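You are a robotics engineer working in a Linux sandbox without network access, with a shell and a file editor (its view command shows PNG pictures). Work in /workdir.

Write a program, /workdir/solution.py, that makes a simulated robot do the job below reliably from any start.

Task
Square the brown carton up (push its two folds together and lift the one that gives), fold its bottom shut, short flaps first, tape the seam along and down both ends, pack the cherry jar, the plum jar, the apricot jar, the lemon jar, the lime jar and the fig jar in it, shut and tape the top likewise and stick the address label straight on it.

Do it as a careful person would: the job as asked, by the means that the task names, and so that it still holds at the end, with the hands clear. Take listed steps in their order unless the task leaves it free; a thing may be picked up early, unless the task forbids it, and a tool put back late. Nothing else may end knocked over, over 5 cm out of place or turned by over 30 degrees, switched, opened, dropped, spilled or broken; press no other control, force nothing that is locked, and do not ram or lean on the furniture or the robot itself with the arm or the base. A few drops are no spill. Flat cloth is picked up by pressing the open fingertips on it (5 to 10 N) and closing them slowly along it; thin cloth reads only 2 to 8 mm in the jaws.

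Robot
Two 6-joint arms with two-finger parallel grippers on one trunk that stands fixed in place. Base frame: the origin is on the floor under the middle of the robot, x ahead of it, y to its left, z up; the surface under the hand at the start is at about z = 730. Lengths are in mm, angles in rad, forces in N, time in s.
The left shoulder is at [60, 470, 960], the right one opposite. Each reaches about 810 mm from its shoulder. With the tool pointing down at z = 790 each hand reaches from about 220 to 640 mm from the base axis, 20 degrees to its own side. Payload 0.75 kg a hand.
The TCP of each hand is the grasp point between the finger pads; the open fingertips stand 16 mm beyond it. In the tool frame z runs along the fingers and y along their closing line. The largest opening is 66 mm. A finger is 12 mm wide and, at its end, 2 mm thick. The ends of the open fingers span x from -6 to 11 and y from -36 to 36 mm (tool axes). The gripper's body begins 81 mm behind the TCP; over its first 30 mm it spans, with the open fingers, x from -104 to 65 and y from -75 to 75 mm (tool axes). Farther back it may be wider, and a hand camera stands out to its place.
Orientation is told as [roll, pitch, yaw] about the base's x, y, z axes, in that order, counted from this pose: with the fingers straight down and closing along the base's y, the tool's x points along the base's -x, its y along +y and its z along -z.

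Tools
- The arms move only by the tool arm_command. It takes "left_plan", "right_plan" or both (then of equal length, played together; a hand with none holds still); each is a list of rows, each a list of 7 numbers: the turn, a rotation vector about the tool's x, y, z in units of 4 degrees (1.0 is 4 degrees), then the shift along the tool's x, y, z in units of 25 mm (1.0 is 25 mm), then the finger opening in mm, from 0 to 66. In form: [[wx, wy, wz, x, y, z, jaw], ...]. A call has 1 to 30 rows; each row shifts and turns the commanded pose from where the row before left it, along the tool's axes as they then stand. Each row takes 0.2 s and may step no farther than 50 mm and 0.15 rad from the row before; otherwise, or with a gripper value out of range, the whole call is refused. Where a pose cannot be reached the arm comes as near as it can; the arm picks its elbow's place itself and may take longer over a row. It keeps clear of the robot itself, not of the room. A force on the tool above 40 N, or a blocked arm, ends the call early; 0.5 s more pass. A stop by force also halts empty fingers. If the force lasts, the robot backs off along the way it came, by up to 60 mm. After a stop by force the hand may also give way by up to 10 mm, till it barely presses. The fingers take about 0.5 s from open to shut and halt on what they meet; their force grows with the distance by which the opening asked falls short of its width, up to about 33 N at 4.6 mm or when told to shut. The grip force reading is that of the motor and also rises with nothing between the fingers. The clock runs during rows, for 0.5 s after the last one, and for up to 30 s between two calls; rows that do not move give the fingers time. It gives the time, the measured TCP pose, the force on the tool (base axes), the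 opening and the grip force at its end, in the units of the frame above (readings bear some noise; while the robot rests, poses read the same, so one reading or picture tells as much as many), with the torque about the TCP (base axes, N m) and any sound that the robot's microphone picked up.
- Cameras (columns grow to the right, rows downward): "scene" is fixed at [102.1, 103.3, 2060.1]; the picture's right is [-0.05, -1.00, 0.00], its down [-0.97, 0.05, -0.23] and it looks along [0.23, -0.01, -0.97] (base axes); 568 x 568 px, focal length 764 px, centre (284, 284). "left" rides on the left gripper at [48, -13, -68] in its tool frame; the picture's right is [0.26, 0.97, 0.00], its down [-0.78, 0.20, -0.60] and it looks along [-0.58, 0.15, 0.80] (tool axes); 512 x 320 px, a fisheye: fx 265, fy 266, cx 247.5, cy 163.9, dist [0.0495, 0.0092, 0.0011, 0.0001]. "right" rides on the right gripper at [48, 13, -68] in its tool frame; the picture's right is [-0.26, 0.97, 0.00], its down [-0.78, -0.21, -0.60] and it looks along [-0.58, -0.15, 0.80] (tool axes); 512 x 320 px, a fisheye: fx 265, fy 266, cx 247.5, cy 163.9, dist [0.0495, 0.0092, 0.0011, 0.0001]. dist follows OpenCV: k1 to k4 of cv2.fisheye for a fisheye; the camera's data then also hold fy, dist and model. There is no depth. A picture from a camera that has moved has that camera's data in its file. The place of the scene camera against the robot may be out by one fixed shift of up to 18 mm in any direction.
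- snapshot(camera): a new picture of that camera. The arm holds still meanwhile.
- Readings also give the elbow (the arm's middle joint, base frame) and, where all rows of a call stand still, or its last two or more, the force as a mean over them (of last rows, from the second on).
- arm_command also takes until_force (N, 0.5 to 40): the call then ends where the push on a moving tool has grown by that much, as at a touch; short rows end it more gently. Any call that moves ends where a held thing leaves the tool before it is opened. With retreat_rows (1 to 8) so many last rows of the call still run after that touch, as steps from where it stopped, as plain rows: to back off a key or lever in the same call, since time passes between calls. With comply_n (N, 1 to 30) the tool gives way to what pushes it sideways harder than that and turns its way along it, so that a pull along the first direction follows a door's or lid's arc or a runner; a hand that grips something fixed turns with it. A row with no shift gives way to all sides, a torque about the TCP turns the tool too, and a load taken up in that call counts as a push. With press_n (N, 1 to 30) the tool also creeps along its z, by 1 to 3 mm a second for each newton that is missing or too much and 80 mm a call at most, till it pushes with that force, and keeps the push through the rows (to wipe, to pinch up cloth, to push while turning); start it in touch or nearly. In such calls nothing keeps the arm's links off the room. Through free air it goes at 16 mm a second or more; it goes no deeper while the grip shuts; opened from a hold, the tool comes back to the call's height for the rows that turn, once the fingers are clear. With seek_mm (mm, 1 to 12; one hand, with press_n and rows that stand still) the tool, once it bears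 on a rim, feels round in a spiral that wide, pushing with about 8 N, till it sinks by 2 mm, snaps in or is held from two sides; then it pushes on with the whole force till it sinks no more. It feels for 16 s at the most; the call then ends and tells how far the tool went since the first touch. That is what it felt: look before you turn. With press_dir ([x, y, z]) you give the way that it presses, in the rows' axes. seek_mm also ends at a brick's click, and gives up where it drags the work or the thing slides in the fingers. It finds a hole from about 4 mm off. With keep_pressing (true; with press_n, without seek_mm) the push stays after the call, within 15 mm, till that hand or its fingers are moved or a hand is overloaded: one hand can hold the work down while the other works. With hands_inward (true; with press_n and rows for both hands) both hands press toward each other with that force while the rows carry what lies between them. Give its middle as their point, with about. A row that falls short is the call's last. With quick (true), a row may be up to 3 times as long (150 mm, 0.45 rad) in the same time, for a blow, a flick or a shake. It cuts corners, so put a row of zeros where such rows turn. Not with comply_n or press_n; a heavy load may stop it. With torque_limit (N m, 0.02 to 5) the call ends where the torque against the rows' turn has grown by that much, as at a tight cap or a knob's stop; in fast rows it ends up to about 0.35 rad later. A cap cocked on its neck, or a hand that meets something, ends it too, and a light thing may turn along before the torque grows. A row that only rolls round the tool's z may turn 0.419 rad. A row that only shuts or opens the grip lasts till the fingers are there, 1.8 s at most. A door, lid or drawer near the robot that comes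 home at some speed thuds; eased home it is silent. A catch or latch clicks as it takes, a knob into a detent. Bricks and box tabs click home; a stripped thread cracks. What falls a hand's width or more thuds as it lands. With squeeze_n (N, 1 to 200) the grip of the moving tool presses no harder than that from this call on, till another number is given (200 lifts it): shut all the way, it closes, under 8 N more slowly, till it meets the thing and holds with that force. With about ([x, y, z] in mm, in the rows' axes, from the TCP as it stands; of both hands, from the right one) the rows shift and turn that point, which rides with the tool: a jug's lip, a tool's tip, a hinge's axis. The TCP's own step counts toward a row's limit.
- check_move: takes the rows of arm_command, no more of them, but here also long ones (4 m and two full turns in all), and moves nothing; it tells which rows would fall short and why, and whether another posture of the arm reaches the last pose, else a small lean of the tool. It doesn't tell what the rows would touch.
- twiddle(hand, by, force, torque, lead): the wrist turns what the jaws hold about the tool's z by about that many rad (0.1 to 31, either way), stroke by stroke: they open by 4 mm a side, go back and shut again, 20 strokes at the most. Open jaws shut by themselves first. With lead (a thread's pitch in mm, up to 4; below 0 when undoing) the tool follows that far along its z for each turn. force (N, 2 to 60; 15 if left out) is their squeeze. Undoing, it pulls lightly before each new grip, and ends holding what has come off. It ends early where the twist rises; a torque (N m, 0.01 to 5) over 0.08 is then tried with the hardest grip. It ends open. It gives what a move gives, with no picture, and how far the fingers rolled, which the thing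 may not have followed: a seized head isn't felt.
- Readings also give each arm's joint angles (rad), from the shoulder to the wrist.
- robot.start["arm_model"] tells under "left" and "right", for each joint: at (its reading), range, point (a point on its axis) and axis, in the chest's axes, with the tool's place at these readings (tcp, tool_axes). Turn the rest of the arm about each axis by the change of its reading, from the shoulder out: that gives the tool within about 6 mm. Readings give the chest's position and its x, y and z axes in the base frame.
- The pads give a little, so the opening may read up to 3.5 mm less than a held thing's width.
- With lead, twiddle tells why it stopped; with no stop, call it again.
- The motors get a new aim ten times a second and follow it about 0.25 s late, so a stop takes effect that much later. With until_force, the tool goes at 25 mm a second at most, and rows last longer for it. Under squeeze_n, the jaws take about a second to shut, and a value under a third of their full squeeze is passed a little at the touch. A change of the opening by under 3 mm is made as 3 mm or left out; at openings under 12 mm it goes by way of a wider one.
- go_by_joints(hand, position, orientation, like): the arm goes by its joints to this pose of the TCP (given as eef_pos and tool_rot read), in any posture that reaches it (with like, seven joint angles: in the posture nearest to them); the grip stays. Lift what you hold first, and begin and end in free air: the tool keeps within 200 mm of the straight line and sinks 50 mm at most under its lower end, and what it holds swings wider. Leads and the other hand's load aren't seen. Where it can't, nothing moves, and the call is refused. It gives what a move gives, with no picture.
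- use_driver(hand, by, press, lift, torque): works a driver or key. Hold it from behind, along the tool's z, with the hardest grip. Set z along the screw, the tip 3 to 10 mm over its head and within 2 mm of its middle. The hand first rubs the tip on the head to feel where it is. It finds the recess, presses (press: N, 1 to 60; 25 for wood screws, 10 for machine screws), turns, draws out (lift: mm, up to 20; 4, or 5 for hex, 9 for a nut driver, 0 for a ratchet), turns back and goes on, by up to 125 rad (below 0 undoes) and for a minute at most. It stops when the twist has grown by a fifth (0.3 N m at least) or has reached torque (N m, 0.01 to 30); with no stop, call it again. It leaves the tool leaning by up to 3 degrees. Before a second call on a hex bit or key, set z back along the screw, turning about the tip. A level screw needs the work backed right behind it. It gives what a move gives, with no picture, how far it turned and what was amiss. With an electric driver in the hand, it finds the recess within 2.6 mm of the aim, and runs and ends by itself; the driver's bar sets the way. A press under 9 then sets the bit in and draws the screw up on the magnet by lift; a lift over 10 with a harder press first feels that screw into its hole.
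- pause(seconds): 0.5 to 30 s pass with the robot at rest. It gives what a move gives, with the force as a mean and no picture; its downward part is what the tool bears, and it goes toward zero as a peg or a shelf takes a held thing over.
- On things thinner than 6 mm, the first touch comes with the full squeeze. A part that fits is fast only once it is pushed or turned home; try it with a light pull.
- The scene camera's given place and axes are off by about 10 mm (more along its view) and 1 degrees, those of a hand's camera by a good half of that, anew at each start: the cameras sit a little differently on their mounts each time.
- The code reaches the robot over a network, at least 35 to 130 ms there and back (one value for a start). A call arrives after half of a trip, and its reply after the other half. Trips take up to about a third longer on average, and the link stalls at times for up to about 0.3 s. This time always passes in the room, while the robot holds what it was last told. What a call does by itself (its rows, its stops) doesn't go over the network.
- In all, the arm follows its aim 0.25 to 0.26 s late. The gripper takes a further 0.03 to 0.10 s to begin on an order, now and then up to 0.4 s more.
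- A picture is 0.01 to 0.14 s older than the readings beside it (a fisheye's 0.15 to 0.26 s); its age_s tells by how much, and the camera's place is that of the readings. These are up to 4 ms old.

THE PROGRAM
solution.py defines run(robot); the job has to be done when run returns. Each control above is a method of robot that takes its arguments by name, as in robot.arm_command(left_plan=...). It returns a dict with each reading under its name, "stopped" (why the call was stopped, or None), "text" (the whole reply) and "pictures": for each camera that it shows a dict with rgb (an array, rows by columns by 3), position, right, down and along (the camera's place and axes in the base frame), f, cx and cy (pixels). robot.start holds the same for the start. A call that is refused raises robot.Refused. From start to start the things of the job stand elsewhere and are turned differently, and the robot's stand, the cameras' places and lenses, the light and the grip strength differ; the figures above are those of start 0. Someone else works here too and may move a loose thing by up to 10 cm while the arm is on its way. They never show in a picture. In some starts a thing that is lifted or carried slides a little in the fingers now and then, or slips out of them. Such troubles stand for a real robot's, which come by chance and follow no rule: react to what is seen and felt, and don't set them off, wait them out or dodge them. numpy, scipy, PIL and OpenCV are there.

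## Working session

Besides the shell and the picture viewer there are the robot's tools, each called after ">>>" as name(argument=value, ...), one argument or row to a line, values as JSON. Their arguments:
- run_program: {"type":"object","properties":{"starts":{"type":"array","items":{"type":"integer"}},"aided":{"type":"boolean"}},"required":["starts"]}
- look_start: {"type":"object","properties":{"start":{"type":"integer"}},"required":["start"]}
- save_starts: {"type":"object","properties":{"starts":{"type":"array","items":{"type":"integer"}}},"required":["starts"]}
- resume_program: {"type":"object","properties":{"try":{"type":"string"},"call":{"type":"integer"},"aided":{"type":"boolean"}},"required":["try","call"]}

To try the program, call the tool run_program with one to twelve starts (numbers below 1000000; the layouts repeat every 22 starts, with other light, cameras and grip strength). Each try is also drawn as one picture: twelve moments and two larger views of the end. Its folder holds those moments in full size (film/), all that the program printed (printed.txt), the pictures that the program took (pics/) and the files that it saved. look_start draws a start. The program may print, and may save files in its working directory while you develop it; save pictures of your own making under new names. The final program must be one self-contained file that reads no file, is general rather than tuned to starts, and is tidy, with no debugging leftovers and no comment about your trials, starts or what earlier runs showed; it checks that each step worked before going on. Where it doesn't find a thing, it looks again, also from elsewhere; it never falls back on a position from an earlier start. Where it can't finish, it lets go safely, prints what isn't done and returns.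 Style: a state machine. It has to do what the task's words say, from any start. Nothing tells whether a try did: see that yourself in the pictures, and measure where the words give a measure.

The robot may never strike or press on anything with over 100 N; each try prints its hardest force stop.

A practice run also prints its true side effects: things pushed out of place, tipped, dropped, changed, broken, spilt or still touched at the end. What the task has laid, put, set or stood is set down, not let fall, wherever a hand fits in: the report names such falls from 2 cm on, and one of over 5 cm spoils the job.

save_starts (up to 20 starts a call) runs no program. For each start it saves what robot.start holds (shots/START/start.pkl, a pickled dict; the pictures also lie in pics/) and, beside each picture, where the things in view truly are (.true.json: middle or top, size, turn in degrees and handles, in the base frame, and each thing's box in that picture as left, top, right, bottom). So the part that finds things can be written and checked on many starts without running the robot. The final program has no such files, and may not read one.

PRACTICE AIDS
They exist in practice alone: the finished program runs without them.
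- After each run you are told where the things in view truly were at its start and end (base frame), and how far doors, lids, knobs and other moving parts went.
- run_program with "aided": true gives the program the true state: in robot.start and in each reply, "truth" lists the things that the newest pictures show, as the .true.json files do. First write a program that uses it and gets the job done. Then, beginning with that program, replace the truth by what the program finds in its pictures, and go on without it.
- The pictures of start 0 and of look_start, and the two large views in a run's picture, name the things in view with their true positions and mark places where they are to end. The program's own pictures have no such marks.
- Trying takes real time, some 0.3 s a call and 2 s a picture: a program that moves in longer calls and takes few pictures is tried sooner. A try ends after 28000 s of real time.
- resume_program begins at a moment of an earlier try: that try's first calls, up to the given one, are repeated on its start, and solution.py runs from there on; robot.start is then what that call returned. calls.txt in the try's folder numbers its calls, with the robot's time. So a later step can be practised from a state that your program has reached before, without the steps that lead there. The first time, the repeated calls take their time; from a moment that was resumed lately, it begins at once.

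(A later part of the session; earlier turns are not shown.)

```bash
cd /workdir; ls; wc -l src/*.py dev/*.py; cat src/a_core.py
```

```text
__pycache__
dev
pics
runs
shots
solution.py
src
start0
v
   476 src/a_core.py
   184 src/b_jars.py
    57 src/c_fit.py
   171 src/c_travel.py
   102 src/d_carton.py
    32 src/e_gun.py
    71 src/e_label.py
   759 src/f_job.py
    71 dev/box.py
    45 dev/calfit.py
     7 dev/crop.py
    23 dev/dbg.py
    45 dev/design.py
    42 dev/dry.py
    23 dev/dry_stubs.py
    20 dev/e1.py
    29 dev/e10.py
    16 dev/e11.py
    16 dev/e12.py
    31 dev/e13.py
    25 dev/e14.py
    15 dev/e15.py
    13 dev/e16.py
    22 dev/e17.py
    17 dev/e18.py
    26 dev/e19.py
    19 dev/e2.py
    30 dev/e20.py
    33 dev/e21.py
    25 dev/e22.py
    16 dev/e23.py
    21 dev/e24.py
    22 dev/e25.py
    23 dev/e26.py
    19 dev/e3.py
    11 dev/e4.py
    18 dev/e5.py
    18 dev/e6.py
    16 dev/e7.py
     6 dev/e8.py
    24 dev/e9.py
    24 dev/env.py
    10 dev/f1.py
    26 dev/f2.py
    14 dev/fric.py
    11 dev/g1.py
    36 dev/g2.py
    13 dev/g3.py
    17 dev/g4.py
    16 dev/g5.py
    18 dev/g6.py
     7 dev/g7.py
     8 dev/g8.py
    29 dev/gun.py
   144 dev/harness.py
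    21 dev/layouts.py
   179 dev/lib.py
    12 dev/mk.py
    27 dev/q1.py
     6 dev/q2.py
    25 dev/s1.py
    22 dev/s2.py
    15 dev/s3.py
    14 dev/s4.py
    11 dev/s5.py
    12 dev/s6.py
     9 dev/s7.py
    17 dev/s8.py
    10 dev/s9.py
    37 dev/scan.py
    15 dev/sheet.py
    12 dev/show.py
    15 dev/stiff.py
     5 dev/t_a.py
    15 dev/t_cal.py
    11 dev/t_cal2.py
    15 dev/t_fing.py
    16 dev/t_fit.py
    22 dev/t_flip.py
     8 dev/t_gun.py
    11 dev/t_gun2.py
     8 dev/t_label.py
    21 dev/t_lids.py
    21 dev/t_mod.py
    49 dev/t_pack.py
    13 dev/t_plan.py
    25 dev/tools.py
    15 dev/x1.py
    10 dev/x10.py
    36 dev/x11.py
    16 dev/x2.py
    18 dev/x3.py
    18 dev/x4.py
     4 dev/x5.py
    22 dev/x6.py
     8 dev/x7.py
     5 dev/x8.py
    10 dev/x9.py
  3873 total
"""Set up a flat carton, tape its bottom, pack six jars, tape its top and label it.

Lengths are in mm and in the base frame; poses are 4 x 4 matrices.
"""
import math
from functools import cached_property

import cv2
import numpy as np
from scipy.optimize import least_squares

# ---------------------------------------------------------------- geometry

TABLE = 730.0
X, Y, Z = np.eye(3)
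DOWN = np.diag([-1.0, 1.0, -1.0])
SIDE = {'left': 1.0, 'right': -1.0}
NO_PUSH = np.zeros(3)


def vec(*values):
    return np.array(values, float)


def unit(v):
    return np.asarray(v, float) / np.linalg.norm(v)


def cross(a, b):
    return vec(a[1] * b[2] - a[2] * b[1], a[2] * b[0] - a[0] * b[2], a[0] * b[1] - a[1] * b[0])


def sin(deg):
    return math.sin(math.radians(deg))


def cos(deg):
    return math.cos(math.radians(deg))


def wrap(deg, period=360.0):
    return (deg + period / 2) % period - period / 2


def heading(v):
    return math.degrees(math.atan2(v[1], v[0]))


def level(deg):
    return vec(cos(deg), sin(deg), 0)


def spin(w):
    """The rotation matrix of a rotation vector."""
    return cv2.Rodrigues(np.array(w, float))[0]


def turn(axis, deg):
    return spin(unit(axis) * math.radians(deg))


def rotvec(R):
    w = vec(R[2, 1] - R[1, 2], R[0, 2] - R[2, 0], R[1, 0] - R[0, 1]) / 2
    s, c = np.linalg.norm(w), (np.trace(R) - 1) / 2
    if s < 1e-6:
        return w if c > 0 else cv2.Rodrigues(np.array(R))[0].ravel()
    return w * math.atan2(s, c) / s


def pose(p, R=np.eye(3)):
    T = np.eye(4)
    T[:3, :3], T[:3, 3] = R, p
    return T


def inv(T):
    return pose(-T[:3, :3].T @ T[:3, 3], T[:3, :3].T)


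def apply(T, p):
    return np.asarray(p, float) @ T[:3, :3].T + T[:3, 3]


def shifted(T, d):
    return pose(T[:3, 3] + d, T[:3, :3])


def backed(T, mm):
    """The tool pose drawn back along its fingers."""
    return shifted(T, -mm * T[:3, 2])


def about(p, axis, deg):
    R = turn(axis, deg)
    return pose(np.asarray(p) - R @ p, R)


def aim(z, y):
    """Tool axes with the fingers along z, closing as nearly as may be along y."""
    z = unit(z)
    y = unit(np.asarray(y, float) - z * np.dot(y, z))
    return np.column_stack([cross(y, z), y, z])


def leaning(d, deg):
    """The direction that leans from straight down toward the level direction d."""
    return unit(d) * sin(deg) - Z * cos(deg)


def tip(p, R):
    """The tool pose that has its fingertips at p."""
    return pose(np.asarray(p, float) - 16 * R[:, 2], R)


def blend(A, B, t):
    return pose(A[:3, 3] + t * (B[:3, 3] - A[:3, 3]), A[:3, :3] @ spin(t * rotvec(A[:3, :3].T @ B[:3, :3])))


def apart(A, B):
    """Distance and angle (degrees) between two poses."""
    return np.linalg.norm(A[:3, 3] - B[:3, 3]), math.degrees(np.linalg.norm(rotvec(A[:3, :3].T @ B[:3, :3])))


def steps(A, B, mm, deg):
    distance, angle = apart(A, B)
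    return max(1, math.ceil(max(distance / mm, angle / deg) - 1e-6))


def between(A, B, n):
    return [blend(A, B, (i + 1) / n) for i in range(n)]


class Trouble(Exception):
    """A step did not work out."""


# ---------------------------------------------------------------- kinematics

RANGE = np.array([[-3.054, 3.054], [-1.815, 1.221], [0.35, 3.106], [-3.054, 3.054], [-1.832, 2.199], [-3.054, 3.054]])
UPPER_ARM, FOREARM, HAND, ELBOW_BEND = 305.94, 300.0, 200.0, 0.1974
PLAY = np.radians([0.22, 1.05, 0.52, 0.17, 0.26, 0.24])  # friction lets a joint trail its aim by this much
SAG = np.radians([0, 0.3, 0.1, 0, 0, 0])
STIFFNESS = vec(200, 185, 400, 65, 250, 30)  # N m / rad


def shoulder(side):
    return vec(60, 470 * SIDE[side], 960)


def roll_z(a):
    c, s = math.cos(a), math.sin(a)
    return np.array([[c, -s, 0], [s, c, 0], [0, 0, 1]])


def pitch_y(a):
    c, s = math.cos(a), math.sin(a)
    return np.array([[c, 0, s], [0, 1, 0], [-s, 0, c]])


def chain(side, q):
    """The tool pose, and a point and the direction of each joint's axis."""
    s, base = -SIDE[side], shoulder(side)
    waist = roll_z(s * q[0])
    elbow = base + waist @ pitch_y(q[1] + ELBOW_BEND)[:, 2] * UPPER_ARM
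    fore = waist @ pitch_y(q[1] + q[2]) @ roll_z(s * q[3])
    wrist = elbow + fore[:, 2] * FOREARM
    R = fore @ pitch_y(q[4]) @ roll_z(s * q[5])
    axes = [s * Z, waist[:, 1], waist[:, 1], s * fore[:, 2], fore[:, 1], s * R[:, 2]]
    return pose(wrist + R[:, 2] * HAND, R), np.array([base, base, elbow, wrist, wrist, wrist]), np.array(axes)


def forward(side, q):
    return chain(side, q)[0]


def jacobian(side, q):
    """How the TCP shifts (m) and turns with each joint."""
    T, points, axes = chain(side, q)
    return np.vstack([np.cross(axes, T[:3, 3] - points).T / 1000, axes.T])


def postures(side, T):
    """The two sets of joint angles that give the pose; none if it is too far."""
    s = -SIDE[side]
    w = T[:3, 3] - HAND * T[:3, 2] - shoulder(side)
    d = np.linalg.norm(w)
    if not 20 < d < UPPER_ARM + FOREARM - 0.01:
        return []
    waist = math.atan2(w[1], w[0])
    lift = math.atan2(math.hypot(w[0], w[1]), w[2]) - math.acos((UPPER_ARM ** 2 + d ** 2 - FOREARM ** 2) / (2 * UPPER_ARM * d))
    bend = math.pi - math.acos((UPPER_ARM ** 2 + FOREARM ** 2 - d ** 2) / (2 * UPPER_ARM * FOREARM))
    M = (roll_z(waist) @ pitch_y(lift + bend)).T @ T[:3, :3]
    return [vec(s * waist, lift - ELBOW_BEND, bend + ELBOW_BEND, s * math.atan2(k * M[1, 2], k * M[0, 2]),
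                k * math.acos(min(1, max(-1, M[2, 2]))), s * math.atan2(k * M[2, 1], -k * M[2, 0])) for k in (1, -1)]


def nearest_posture(side, T, q):
    options = postures(side, T)
    for option in options:
        option[[3, 5]] += 2 * math.pi * np.round((q - option)[[3, 5]] / (2 * math.pi))
    return min(options, key=lambda option: np.abs(option - q).sum(), default=None)


def wrist_bend(a, b):
    """On the step between two postures: the least bend of the wrist, and how much the hand swings about it."""
    first, last = (q[4] * vec(math.cos(q[3]), math.sin(q[3])) for q in (a, b))
    swing = last - first
    return np.linalg.norm(first + swing * np.clip(-first @ swing / (swing @ swing + 1e-12), 0, 1)), np.linalg.norm(swing)


def hasty(a, b):
    """Whether the step between two postures is too long for one row; a nearly straight wrist needs very short ones."""
    bend, swing = wrist_bend(a, b)
    return np.abs(a - b).max() > 0.3 or bend < 0.13 and swing > 0.015


def margin(side, q):
    """Room (rad) to the joints' ends and, in like measure, before the left elbow swings out to the room's wall."""
    if q is None:
        return -1.0
    outward = -math.sin(q[0]) * math.sin(q[1] + ELBOW_BEND) * UPPER_ARM if side == 'left' and q[0] > 0 else 0
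    return min(np.min(q - RANGE[:, 0]), np.min(RANGE[:, 1] - q), (60 - outward) / 100)


# ---------------------------------------------------------------- pictures

def _mount(position, right, down):
    z = unit(cross(right, down))
    return pose(position, aim(z, down))


MOUNT = {'left': _mount([47.6, -12.6, -67.3], [0.26, 0.97, 0], [-0.78, 0.2, -0.6]),
         'right': _mount([47.6, 12.6, -68.9], [-0.26, 0.97, 0], [-0.78, -0.21, -0.6])}


def viewpoint(side, target, direction, distance, right):
    """The tool pose from which the hand's camera looks at the target."""
    z = unit(direction)
    return pose(np.asarray(target) - distance * z, aim(z, cross(z, right))) @ inv(MOUNT[side])


class Picture:
    def __init__(self, camera, data):
        self.camera, self.rgb = camera, np.ascontiguousarray(data['rgb'], np.uint8)
        self.fisheye = data.get('model') == 'fisheye'
        self.T = self.told = pose(data['position'], aim(data['along'], data['down']))
        self.focal, self.centre = vec(data['f'], data.get('fy', data['f'])), vec(data['cx'], data['cy'])
        self.dist = np.asarray(data.get('dist', [0] * 4), float)

    def bend(self, angle):
        k, a2 = self.dist, angle * angle
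        return angle * (1 + a2 * (k[0] + a2 * (k[1] + a2 * (k[2] + a2 * k[3]))))

    def project(self, points, T=None):
        T = self.T if T is None else T
        p = (np.asarray(points, float) - T[:3, 3]) @ T[:3, :3]
        if not self.fisheye:
            return self.centre + self.focal * p[..., :2] / np.maximum(p[..., 2:], 1.0)
        r = np.maximum(np.hypot(p[..., 0], p[..., 1]), 1e-9)
        return self.centre + self.focal * p[..., :2] * (self.bend(np.arctan2(r, p[..., 2])) / r)[..., None]

    def ray(self, pixels):
        m = (np.asarray(pixels, float) - self.centre) / self.focal
        depth = np.ones(m.shape[:-1])
        if self.fisheye:
            r = np.maximum(np.hypot(m[..., 0], m[..., 1]), 1e-9)
            angle = r
            for _ in range(8):
                angle = angle * r / self.bend(angle)
            m, depth = m * (np.sin(angle) / r)[..., None], np.cos(angle)
        d = np.concatenate([m, depth[..., None]], -1)
        return d / np.linalg.norm(d, axis=-1, keepdims=True) @ self.T[:3, :3].T

    def on_level(self, pixels, z):
        d, origin = self.ray(pixels), self.T[:3, 3]
        return origin + d * ((z - origin[2]) / d[..., 2])[..., None]

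    def shows(self, pixels, border=2):
        return np.all((pixels >= border) & (pixels <= np.array(self.rgb.shape[1::-1]) - 1 - border), axis=-1)

    def sample(self, pixels, image=None):
        """The picture's values at a two-dimensional array of pixel places."""
        pixels = pixels.astype(np.float32)
        return cv2.remap(self.rgb if image is None else image, pixels[..., 0], pixels[..., 1], cv2.INTER_LINEAR,
                         borderMode=cv2.BORDER_REPLICATE)


# ---------------------------------------------------------------- the arms

class Arm:
    """What is known of one arm. Its angles are the true ones: the readings plus an offset."""

    def __init__(self, side, reading):
        self.side, self.offset, self.mount = side, np.zeros(6), np.eye(4)
        self.jaw, self.bearing = reading[side + '_finger_gap'], np.zeros(3)
        self.read(reading)
        self.restart()

    def read(self, reading):
        roll, pitch, yaw = reading[self.side + '_tool_rot']
        self.told = pose(reading[self.side + '_eef_pos'], roll_z(yaw) @ pitch_y(pitch) @ spin(X * roll) @ DOWN)
        self.angles = np.delete(reading[self.side + '_joint angles'], 2)
        self.gap, self.force = reading[self.side + '_finger_gap'], vec(*reading[self.side + '_force'])

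    def restart(self):
        """Take the present pose as the commanded one."""
        self.sent, self.goal = self.told, self.q
        self.way, self.trim, self.push = np.zeros(6), np.zeros(6), np.zeros(3)

    @property
    def q(self):
        return self.angles + self.offset

    @property
    def at(self):
        return self.corrected(self.told, self.angles)

    @property
    def aimed(self):
        return forward(self.side, self.goal)

    def corrected(self, told, angles):
        return told @ inv(forward(self.side, angles)) @ forward(self.side, angles + self.offset)

    def follow_wrist(self):
        """A wrist that came near straight may have gone on bent the other way."""
        if np.abs(self.goal - self.q).max() > 1.5:
            self.goal, self.trim = nearest_posture(self.side, self.aimed, self.q), np.zeros(6)

    def note_way(self, change):
        self.way = np.clip(self.way + change / np.maximum(0.004, PLAY / 4), -1, 1)

    def command_for(self, q, push):
        """The pose to send so that the joints come to q and the tool's bearing point pushes with that force."""
        self.note_way(q - self.goal)
        self.goal = q
        lever = forward(self.side, q)[:3, :3] @ self.bearing / 1000
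        strain = jacobian(self.side, q).T @ np.append(push, cross(lever, push)) / STIFFNESS
        return forward(self.side, q - self.offset + self.trim + PLAY * self.way - SAG + strain)


class Rig:
    """Moves the two arms to true poses, and takes pictures with true camera places."""

    def __init__(self, robot):
        self.robot, self.reading = robot, robot.start
        self.arms = {side: Arm(side, robot.start) for side in SIDE}
        self.scene_shift = np.eye(4)
        self.heard, self.still = set(), True

    def __getitem__(self, side):
        return self.arms[side]

    def call(self, name, **arguments):
        try:
            self.reading = getattr(self.robot, name)(**arguments)
        except self.robot.Refused as refusal:
            raise Trouble(f'{name} was refused: {refusal}') from refusal
        self.still = name == 'pause' or self.still and name == 'snapshot'
        if 'left_eef_pos' in self.reading:
            for arm in self.arms.values():
                arm.read(self.reading)
        self.heard |= {sound for sound in ('rip', 'snap', 'thud') for line in self.reading['text'].split('\n')
                       if line.startswith('heard') and sound in line}
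        return self.reading

    def picture(self, camera):
        if not self.still and camera != 'scene':
            self.call('pause', seconds=0.5)
        picture = Picture(camera, self.call('snapshot', camera=camera)['pictures'][camera])
        picture.angles = None if camera == 'scene' else self[camera].angles
        picture.hand = None if camera == 'scene' else self[camera].told
        self.place(picture)
        return picture

    def place(self, picture):
        if picture.camera == 'scene':
            picture.T = picture.told @ self.scene_shift
        else:
            arm = self[picture.camera]
            picture.T = forward(arm.side, picture.angles + arm.offset) @ MOUNT[arm.side] @ arm.mount

    def move(self, mm=40.0, deg=7.0, jaw=None, push=None, hold=0, **paths):
        """Take one hand or both in straight lines through poses, at mm and deg a row at the most."""
        paths = {side: [path] if isinstance(path, np.ndarray) else list(path) for side, path in paths.items()}
        legs = max(map(len, paths.values()))
        poses = {side: [self[side].aimed] for side in paths}
        for leg in range(legs):
            ends = {side: path[min(leg, len(path) - 1)] for side, path in paths.items()}
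            n = max(steps(poses[side][-1], ends[side], mm, deg) for side in paths)
            for side in paths:
                poses[side] += between(poses[side][-1], ends[side], n)
        tracks, row = {side: [self[side].goal] for side in paths}, 1
        while row < len(poses[side]):
            ahead = {side: nearest_posture(side, poses[side][row], tracks[side][-1]) for side in paths}
            for side, q in ahead.items():
                if q is None or margin(side, q - self[side].offset) < 0.02:
                    raise Trouble(f'the {side} hand cannot reach {np.round(poses[side][row][:3, 3])}')
            if any(hasty(tracks[side][-1], q) and steps(*poses[side][row - 1:row + 1], 1, 0.3) > 1 for side, q in ahead.items()):
                for P in poses.values():
                    P.insert(row, blend(P[row - 1], P[row], 0.5))
                continue
            tracks, row = {side: tracks[side] + [q] for side, q in ahead.items()}, row + 1
        self.play({side: track[1:] for side, track in tracks.items()}, jaw, push, hold)

    def play(self, tracks, jaw=None, push=None, hold=0):
        """Send equally long lists of postures; the push changes evenly on the way."""
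        poses = {side: [self[side].sent] for side in tracks}
        pushes = {side: (self[side].push, self.pick(push, side, self[side].push)) for side in tracks}
        count = len(next(iter(tracks.values())))
        for i in range(count):
            ends = {side: self[side].command_for(tracks[side][i], old + (new - old) * (i + 1) / count)
                    for side, (old, new) in pushes.items()}
            n = max(steps(poses[side][-1], ends[side], 49, 8.5) for side in tracks)
            for side in tracks:
                poses[side] += between(poses[side][-1], ends[side], n)
        rows = {}
        for side, P in poses.items():
            arm = self[side]
            arm.sent, arm.push, arm.jaw = P[-1], pushes[side][1], self.pick(jaw, side, arm.jaw)
            shifts = [inv(A) @ B for A, B in zip(P, P[1:])] + [np.eye(4)] * hold
            rows[side] = [[*(np.degrees(rotvec(D[:3, :3])) / 4).tolist(), *(D[:3, 3] / 25).tolist(), float(arm.jaw)] for D in shifts]
        for first in range(0, len(next(iter(rows.values()))), 30):
            reply = self.call('arm_command', **{side + '_plan': plan[first:first + 30] for side, plan in rows.items()})
            if reply['stopped'] or 'short by' in reply['text']:
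                for side in tracks:
                    self[side].restart()
                raise Trouble(f"a move was cut short: {reply['stopped'] or 'out of reach'}")
        for side in tracks:
            self[side].follow_wrist()

    @staticmethod
    def pick(value, side, default):
        value = value.get(side) if isinstance(value, dict) else value
        return default if value is None else value

    def grip(self, side, jaw, hold=0):
        self.play({side: [self[side].goal]}, jaw, None, hold)

    def settle(self, *sides, within=1.5):
        """In free air, trim the commands till the hands are where they are meant to be."""
        for _ in range(3):
            off = [side for side in sides if apart(self[side].at, self[side].aimed)[0] > within]
            if not off:
                return
            for side in off:
                arm = self[side]
                wanted, now = arm.aimed, arm.at
                miss = np.append((wanted - now)[:3, 3] / 1000, rotvec(wanted[:3, :3] @ now[:3, :3].T))
                error = np.clip(np.linalg.lstsq(jacobian(side, arm.goal), miss, rcond=0.03)[0], -0.05, 0.05)
                error[np.abs(error) < 0.0015] = 0
                arm.trim = arm.trim + error
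                arm.way = np.where(error == 0, arm.way, np.sign(error))
            self.play({side: [self[side].goal] for side in off})

    def touch_down(self, *sides, reach=7):
        """Creep on downward, in steps, till each hand sinks no more. Gives how far below its present aim each one rests."""
        start, met = {side: self[side].aimed[2, 3] for side in sides}, {}
        for _ in range(reach):
            before = {side: self[side].at[2, 3] for side in sides if side not in met}
            self.move(**{side: shifted(self[side].aimed, -3 * Z) for side in before}, hold=1)
            for side, height in before.items():
                now = self[side].at[2, 3]
                if height - now < 1.2 and now - self[side].aimed[2, 3] > 2:
                    met[side] = start[side] - now
            if len(met) == len(sides):
                return [met[side] for side in sides]
        raise Trouble('nothing was felt under the hand')

    def go_by_joints(self, side, q):
        arm = self[side]
        T = forward(side, q - arm.offset)
        R = T[:3, :3] @ DOWN
        self.call('go_by_joints', hand=side, position=T[:3, 3].tolist(), like=np.insert(q - arm.offset, 2, 0).tolist(),
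                  orientation=[math.atan2(R[2, 1], R[2, 2]), -math.asin(np.clip(R[2, 0], -1, 1)), math.atan2(R[1, 0], R[0, 0])])
        arm.restart()
```

```bash
cd /workdir; cat src/c_travel.py src/d_carton.py src/c_fit.py
```

```text
# ---------------------------------------------------------------- travel through free air

PARK = vec(0.55, -0.35, 1.93, 0, 1.56, 0)
# Balls that cover a hand: x, y, z in tool axes, and the radius.
HAND_BALLS = np.array([[2, -34, 8, 9], [2, 34, 8, 9], [-6, -42, -35, 20], [-6, 42, -35, 20], [-8, -58, -92, 22], [-8, 58, -92, 22],
                       [-8, 0, -105, 36], [47, 0, -84, 22], [-80, 0, -100, 30], [0, 0, -155, 45], [0, 0, -205, 45]], float)


class Block:
    """A box-shaped obstacle: its pose and its half sizes, and a radius by which it is larger all round."""

    def __init__(self, T, half, radius=0.0):
        self.into, self.half, self.radius = inv(T), np.asarray(half, float), radius

    def distance(self, points):
        out = np.abs(apply(self.into, points)) - self.half
        return np.linalg.norm(np.maximum(out, 0), axis=-1) + np.minimum(out.max(-1), 0) - self.radius


def is_clear(path, blocks, balls=HAND_BALLS):
    """Whether the hand keeps off the blocks in all of these poses."""
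    points = np.array([apply(T, balls[:, :3]) for T in path])
    return all(np.min(block.distance(points) - balls[:, 3]) > 4 for block in blocks)


ROOM = [Block(pose([500, 0, 640]), [900, 900, 140]),  # the table and the low things on it
        Block(pose([0, 0, 740]), [172, 900, 98]),  # the robot's stand
        Block(pose([790, 350, 800], turn(Y, 35)), [70, 330, 250])]  # the leaflet


def arm_balls(side, q, load=()):
    T, joints, _ = chain(side, q)
    balls = np.vstack([HAND_BALLS, *load])
    forearm = np.linspace(joints[2], joints[3], 4, endpoint=False)
    return np.vstack([apply(T, balls[:, :3]), forearm]), np.append(balls[:, 3], [42] * 4)


def other(side):
    return 'right' if side == 'left' else 'left'


class Traveller(Rig):
    """A rig that finds its own way between the places where it works."""

    def __init__(self, robot):
        super().__init__(robot)
        self.blocks, self.loads = {}, {side: () for side in SIDE}

    def clearance(self, side, q, beside=None):
        points, radii = arm_balls(side, q, self.loads[side])
        room = min(np.min(block.distance(points) - radii) for block in [*ROOM, *self.blocks.values()])
        theirs, sizes = arm_balls(other(side), self[other(side)].goal if beside is None else beside, self.loads[other(side)])
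        return min(room, np.min(np.linalg.norm(points[:, None] - theirs, axis=-1) - radii[:, None] - sizes))

    def ease(self, side, q, path):
        """The least margin from the joints' ends, a straight wrist and the furniture on the way from posture q through the poses."""
        worst = 0.35
        for A, B in zip(path[:1] + path, path):
            for T in between(A, B, steps(A, B, 40, 8)):
                last, q = q, nearest_posture(side, T, q)
                if q is None:
                    return -1.0
                points, radii = arm_balls(side, q - self[side].offset, self.loads[side])
                room = min(np.min(block.distance(points) - radii) for block in ROOM[1:])
                worst = min(worst, margin(side, q - self[side].offset), 2 * wrist_bend(last, q)[0] - 0.1, 0.1 + room / 100)
        return worst

    def best(self, side, path):
        return max((self.ease(side, q, path) for q in postures(side, path[0])), default=-1)

    def can(self, side, paths, least=0.25):
        return any(self.ease(side, q, path) > least for path in paths for q in postures(side, path[0])[:1])

    def prefer(self, side, paths):
        """The first of the paths that the arm follows with ease; all of them if there is no such one."""
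        return next(([path] for path in paths if self.can(side, [path], 0.2)), paths)

    def entry(self, side, paths):
        """Of equally good paths, the one that the arm follows best, and the posture in which to begin it."""
        options = []
        for path in paths:
            for q in postures(side, path[0]):
                room = self.ease(side, q, path)
                if room > 0.04:
                    flipped = q[4] < 0.15
                    options.append((room * 8 - np.abs(q - PARK)[3:].sum() / 3 - 2 * flipped, q, path))
        if not options:
            raise Trouble(f'the {side} hand has no way to work at {np.round(paths[0][0][:3, 3])}')
        return max(options, key=lambda option: option[0])[1:]

    def raised(self, side, q, height):
        """Postures that have the tool of posture q higher up."""
        T = forward(side, q)
        options = [nearest_posture(side, shifted(T, (max(height - T[2, 3], 0)) * Z + toward), q)
                   for toward in (0 * Z, 70 * unit((shoulder(side) - T[:3, 3]) * (1, 1, 0)))]
        return [option for option in options if margin(side, option) > 0.08 and option[4] * q[4] > 0][:1]

    def route(self, side, q):
        start = self[side].goal
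        routes = [[q]]
        for height in (940, 1040, 1120):
            up, down = self.raised(side, start, height), self.raised(side, q, height)
            routes += [down + [q], up + [q], up + down + [q], up + [PARK] + down + [q]]
        floor = min(20, self.clearance(side, start) - 2, self.clearance(side, q) - 2)

        def cost(stops):
            legs = list(zip([start] + stops, stops))
            room = min(self.clearance(side, p) for a, b in legs for p in np.linspace(a, b, 11))
            return max(floor - room, 0) + sum(np.max(np.abs(b - a) * (2, 2, 2, 1, 1, 1)) + 0.1 for a, b in legs)

        return min(routes, key=cost)

    def track(self, side, stops):
        """The postures, row by row, on the way through the stops."""
        track, pace = [self[side].goal], 0.65 if len(self.loads[side]) else 1.0
        for q in stops:
            n = max(steps(forward(side, track[-1]), forward(side, q), 42 * pace, 7.5 * pace), math.ceil(np.abs(q - track[-1]).max() / 0.2))
            track += list(np.linspace(track[-1], q, n + 1)[1:])
        return track[1:]

    def follow(self, side, stops, jaw):
        """Go through the stops. Rows cannot take the wrist through straight, so there it goes by its joints."""
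        start, ahead = self[side].goal, []
        for stop in stops:
            if start[4] * stop[4] < 0:
                straight, bend = start + (stop - start) * start[4] / (start[4] - stop[4]), np.eye(6)[4] * np.sign(stop[4])
                self.play({side: self.track(side, ahead + [straight - 0.3 * bend])}, jaw, NO_PUSH)
                self.go_by_joints(side, straight + 0.3 * bend)
                ahead = []
            start, ahead = stop, ahead + [stop]
        self.play({side: self.track(side, ahead)}, jaw, NO_PUSH)

    def travel(self, jaw=None, **goals):
        """Bring one hand or both to postures, keeping clear of the room and of each other."""
        if len(goals) == 2 and all(q[4] * self[side].goal[4] > 0 for side, q in goals.items()):
            tracks = {side: self.track(side, self.route(side, q)) for side, q in goals.items()}
            n = max(map(len, tracks.values()))
            tracks = {side: track + track[-1:] * (n - len(track)) for side, track in tracks.items()}
            apiece = min(self.clearance(side, q, PARK) for side in tracks for q in tracks[side])
            if min(self.clearance('left', a, b) for a, b in zip(tracks['left'], tracks['right'])) > min(15, apiece - 1):
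                return self.play(tracks, jaw, NO_PUSH)
        for side, q in goals.items():
            self.follow(side, self.route(side, q), jaw)

    def begin(self, jaw=None, **choices):
        """Travel to the first pose of the best of each hand's paths. Gives the paths that were chosen."""
        chosen = {side: self.entry(side, paths) for side, paths in choices.items()}
        self.travel(jaw, **{side: q for side, (q, _) in chosen.items()})
        self.settle(*chosen)
        return [path for _, path in chosen.values()]

    def park(self, *sides):
        sides = [side for side in sides or SIDE if np.abs(self[side].goal - PARK).max() > 0.05]
        if sides:
            self.travel(**{side: PARK for side in sides})

    def peek(self, side, target, distance=320):
        """A picture of a place from an empty hand, which has it in view above its open fingers."""
        toward = unit((target - shoulder(side)) * (1, 1, 0))
        views = [[pose(target - far * leaning(toward, tilt), aim(leaning(toward, tilt - 16), cross(Z, toward)))]
                 for far in (distance, 0.8 * distance) for tilt in (25, 38, 52, 10, 65, -5)]
        self.park(other(side))
        self.begin(66, **{side: self.prefer(side, views)})
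        return self.picture(side)


def either_roll(path):
    """A path, and the same with the fingers changing places."""
    return [list(path), [T @ pose(0 * Z, turn(Z, 180)) for T in path]]


# ---------------------------------------------------------------- the carton

LONG, SHORT, DEEP, FLAP, CARD = 210.0, 150.0, 112.0, 75.0, 3.0
SHORT_FLAPS, LONG_FLAPS = (0, 2), (1, 3)


class Lying:
    """The carton flat or on its side. Its frame is on the table under the lower long wall, x toward its top end."""

    parts, strides = (), np.diag([4.0, 4, 1.5, 3])

    def __init__(self, x, y, yaw, opening):
        self.values, self.opening = vec(x, y, yaw, opening), opening
        self.T = pose([x, y, TABLE], turn(Z, yaw))
        self.slope = vec(0, -cos(opening), sin(opening)) * SHORT
        self.middle = self.T @ pose(self.slope / 2)

    def changed(self, values):
        return Lying(*values)

    def plates(self):
        """The corners of each wall with its two flaps."""
        along, slant = vec(DEEP / 2 + FLAP, 0, 0), turn(X, -self.opening)
        plates = [CORNERS * (along + (0, 105, 1.6)) + (lift + 1.6 * Z + 1.6 * unit(self.slope) * np.sign(lift[2])) for lift in (0 * Z, self.slope + 2 * Z)]
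        plates += [(CORNERS * (along + (-4, 75, 1.6))) @ slant.T + self.slope / 2 + 3 * Z + side * (105 + 1.6 * sin(self.opening)) * Y for side in (1, -1)]
        return [apply(self.T, plate) for plate in plates]

    def block(self):
        return Block(self.middle, [DEEP / 2 + FLAP, (LONG + abs(self.slope[1])) / 2, self.slope[2] / 2 + 8])


class Standing:
    """The carton on one end. Its frame is in the middle of the upper rim, x along the long walls.

    The upper flaps are numbered from +x round to the left; their angles count inward from upright.
    """

    strides = np.vstack([np.diag([4.0, 4, 2, 2, 5, 5, 5, 5]), [0, 0, 2, -2, 0, 0, 0, 0]])

    def __init__(self, x, y, yaw, skew, *flaps, rim):
        self.values, self.yaw, self.skew, self.flaps, self.rim = vec(x, y, yaw, skew, *flaps), yaw, skew, vec(*flaps), rim
        self.T = pose([x, y, rim], turn(Z, yaw))
        self.u, self.v, self.middle = self.T[:3, :3].T[0], self.T[:3, :3].T[1], self.T[:3, 3]

    def flap(self, i, angle=None):
        """A flap's frame: in the middle of its hinge, y out of its outer face and z toward its edge."""
        sign = 1 if i < 2 else -1
        if i in SHORT_FLAPS:
            place, outward = vec(sign * 106, 0, -4), sign * level(self.skew)
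        else:
            place, outward = sign * 76 * level(90 + self.skew), sign * Y
        return self.T @ pose(place, aim(Z, outward) @ turn(X, self.flaps[i] if angle is None else angle))

    def changed(self, values):
        return Standing(*values, rim=self.rim)

    def plates(self):
        """The corners of the floor, if there is one yet, of each wall and of each upper flap."""
        height, shear = (self.rim - TABLE) / 2, np.array([X, level(90 + self.skew), Z])
        walls = [CORNERS * half + middle for sign in (1, -1) for half, middle in
                 (((1.6, 76, height - 2), (106.5 * sign, 0, -height - 2)), ((106, 1.6, height), (0, 76.5 * sign, -height)))]
        floor = [CORNERS * (105, 75, 1) - (2 * height - 5) * Z] * (height < 70)
        flaps = [apply(self.flap(i), CORNERS * ((73, 105)[i % 2], 1.6, FLAP / 2) + FLAP / 2 * Z) for i in range(4)]
        return [apply(self.T, plate @ shear) for plate in floor + walls] + flaps

    def folded(self, angles):
        return Standing(*self.values[:4], *[angles.get(i, a) for i, a in enumerate(self.flaps)], rim=self.rim)

    def block(self):
        out = FLAP * np.sin(np.radians(np.clip(-self.flaps, 0, 90)))
        top = self.rim + FLAP * max(map(cos, self.flaps))
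        return Block(shifted(self.T, ((top + TABLE) / 2 - self.rim) * Z),
                     [108 + out[::2].max(), 78 + out[1::2].max(), (top - TABLE) / 2])

    @cached_property
    def parts(self):
        """Blocks that cover the walls and the upper flaps closely."""
        body = Block(shifted(self.T, (TABLE - self.rim) / 2 * Z), [108, 78, (self.rim - TABLE) / 2])
        return [body] + [Block(self.flap(i) @ pose(FLAP / 2 * Z), [(SHORT, LONG)[i % 2] / 2, 2, FLAP / 2]) for i in range(4)]


def fit_carton(picture, guess):
    """The carton that best fits the brown shape and its edges near a guess, and the share of the two that agrees."""
    carton = guess
    for scale, sizes in ((3.0, (4, 2, 1)), (1.4, (1, 0.5, 0.5, 0.25, 0.12))):
        points = np.vstack(carton.plates())
        view = View(picture, points.mean(0), np.linalg.norm(points - points.mean(0), axis=1).max() + 30 * scale - 30, scale)
        brown = view.likeness(view.warmth, 0.15, 0.62)

        def drawing(shape):
            return view.draw(sorted(shape.plates(), key=lambda plate: -np.linalg.norm(plate.mean(0) - view.origin)))

        def score(values):
            image, doubt = drawing(guess.changed(values)), (values - guess.values) / np.abs(guess.strides).max(0)
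            return brown[image > 0].sum() * scale ** 2 + 4 * view.edge_support(image) - 10 * np.abs(doubt).sum()

        carton = guess.changed(climb(score, carton.values, guess.strides, sizes))
    inside = drawing(carton) > 0
    rim = (cv2.dilate(inside.astype(np.uint8), np.ones((25, 25))) > 0) & ~inside
    return carton, 1 - (np.sum(inside & (brown < -0.5)) + np.sum(rim & (brown > 0.5))) / max(np.sum(inside & (brown > 0)), 1)


# ---------------------------------------------------------------- fitting shapes to pictures

CORNERS = np.array([(a, b, c) for a in (-1, 1) for b in (-1, 1) for c in (-1, 1)], float)


class View:
    """The part of a picture round a point, as a pinhole camera with so many mm to a pixel there would see it."""

    def __init__(self, picture, centre, reach, scale):
        self.origin, self.half = picture.T[:3, 3], round(reach / scale)
        self.R, self.focal = aim(centre - self.origin, picture.T[:3, 1]), np.linalg.norm(centre - self.origin) / scale
        rays = np.stack(np.meshgrid(*[np.arange(-self.half, self.half + 1.0)] * 2, [self.focal]), -1)[:, :, 0]
        pixels = picture.project(self.origin + rays @ self.R.T)
        self.shown = picture.shows(pixels)
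        self.colours = cv2.GaussianBlur(picture.sample(pixels, balanced(picture)), (0, 0), 0.8)
        light = np.sqrt(self.colours.mean(2)) * self.shown
        self.slopes = [np.minimum(np.abs(np.diff(light, axis=axis)) / scale, 0.04) / 0.04 - 0.15 for axis in (0, 1)]
        self.scale = scale

    def draw(self, solids):
        """An image that holds the number, from 1 on, of the last of the convex solids that covers each pixel."""
        image = np.zeros(self.shown.shape, np.uint8)
        for number, points in enumerate(solids, 1):
            p = (points - self.origin) @ self.R
            pixels = 16 * (self.half + self.focal * p[:, :2] / np.maximum(p[:, 2:], 5))
            cv2.fillConvexPoly(image, cv2.convexHull(np.round(pixels).astype(np.int32)), number, shift=4)
        return image

    def edge_support(self, image):
        """How much of the drawing's outlines, in mm, lies on edges in the picture."""
        return (self.slopes[0][image[1:] != image[:-1]].sum() + self.slopes[1][image[:, 1:] != image[:, :-1]].sum()) * self.scale

    def likeness(self, tint, low, high):
        """From -1 to 1, how surely each pixel has a tint between the limits. Dark ones may be something in front."""
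        sure = np.clip(np.minimum(tint - low, high - tint) / 0.06, -1, 1)
        return (np.maximum(sure, -np.clip(self.colours.mean(2) * 2.5 - 0.4, 0.15, 1)) * self.shown).astype(np.float32)

    @property
    def warmth(self):
        red, _, blue = np.moveaxis(self.colours, -1, 0)
        return (red - blue) / (red + blue + 0.03)


def climb(score, values, strides, sizes):
    """Search for the values with the best score, along each of the strides in turn and in ever shorter steps."""
    best = score(values)
    for size in sizes:
        for stride in strides:
            for step in (size * stride, -size * stride):
                start = best
                while (trial := max((score(values + k * step), k) for k in (1, 2)))[0] > best:
                    best, values = trial[0], values + trial[1] * step
                if best > start:
                    break
    return values
```

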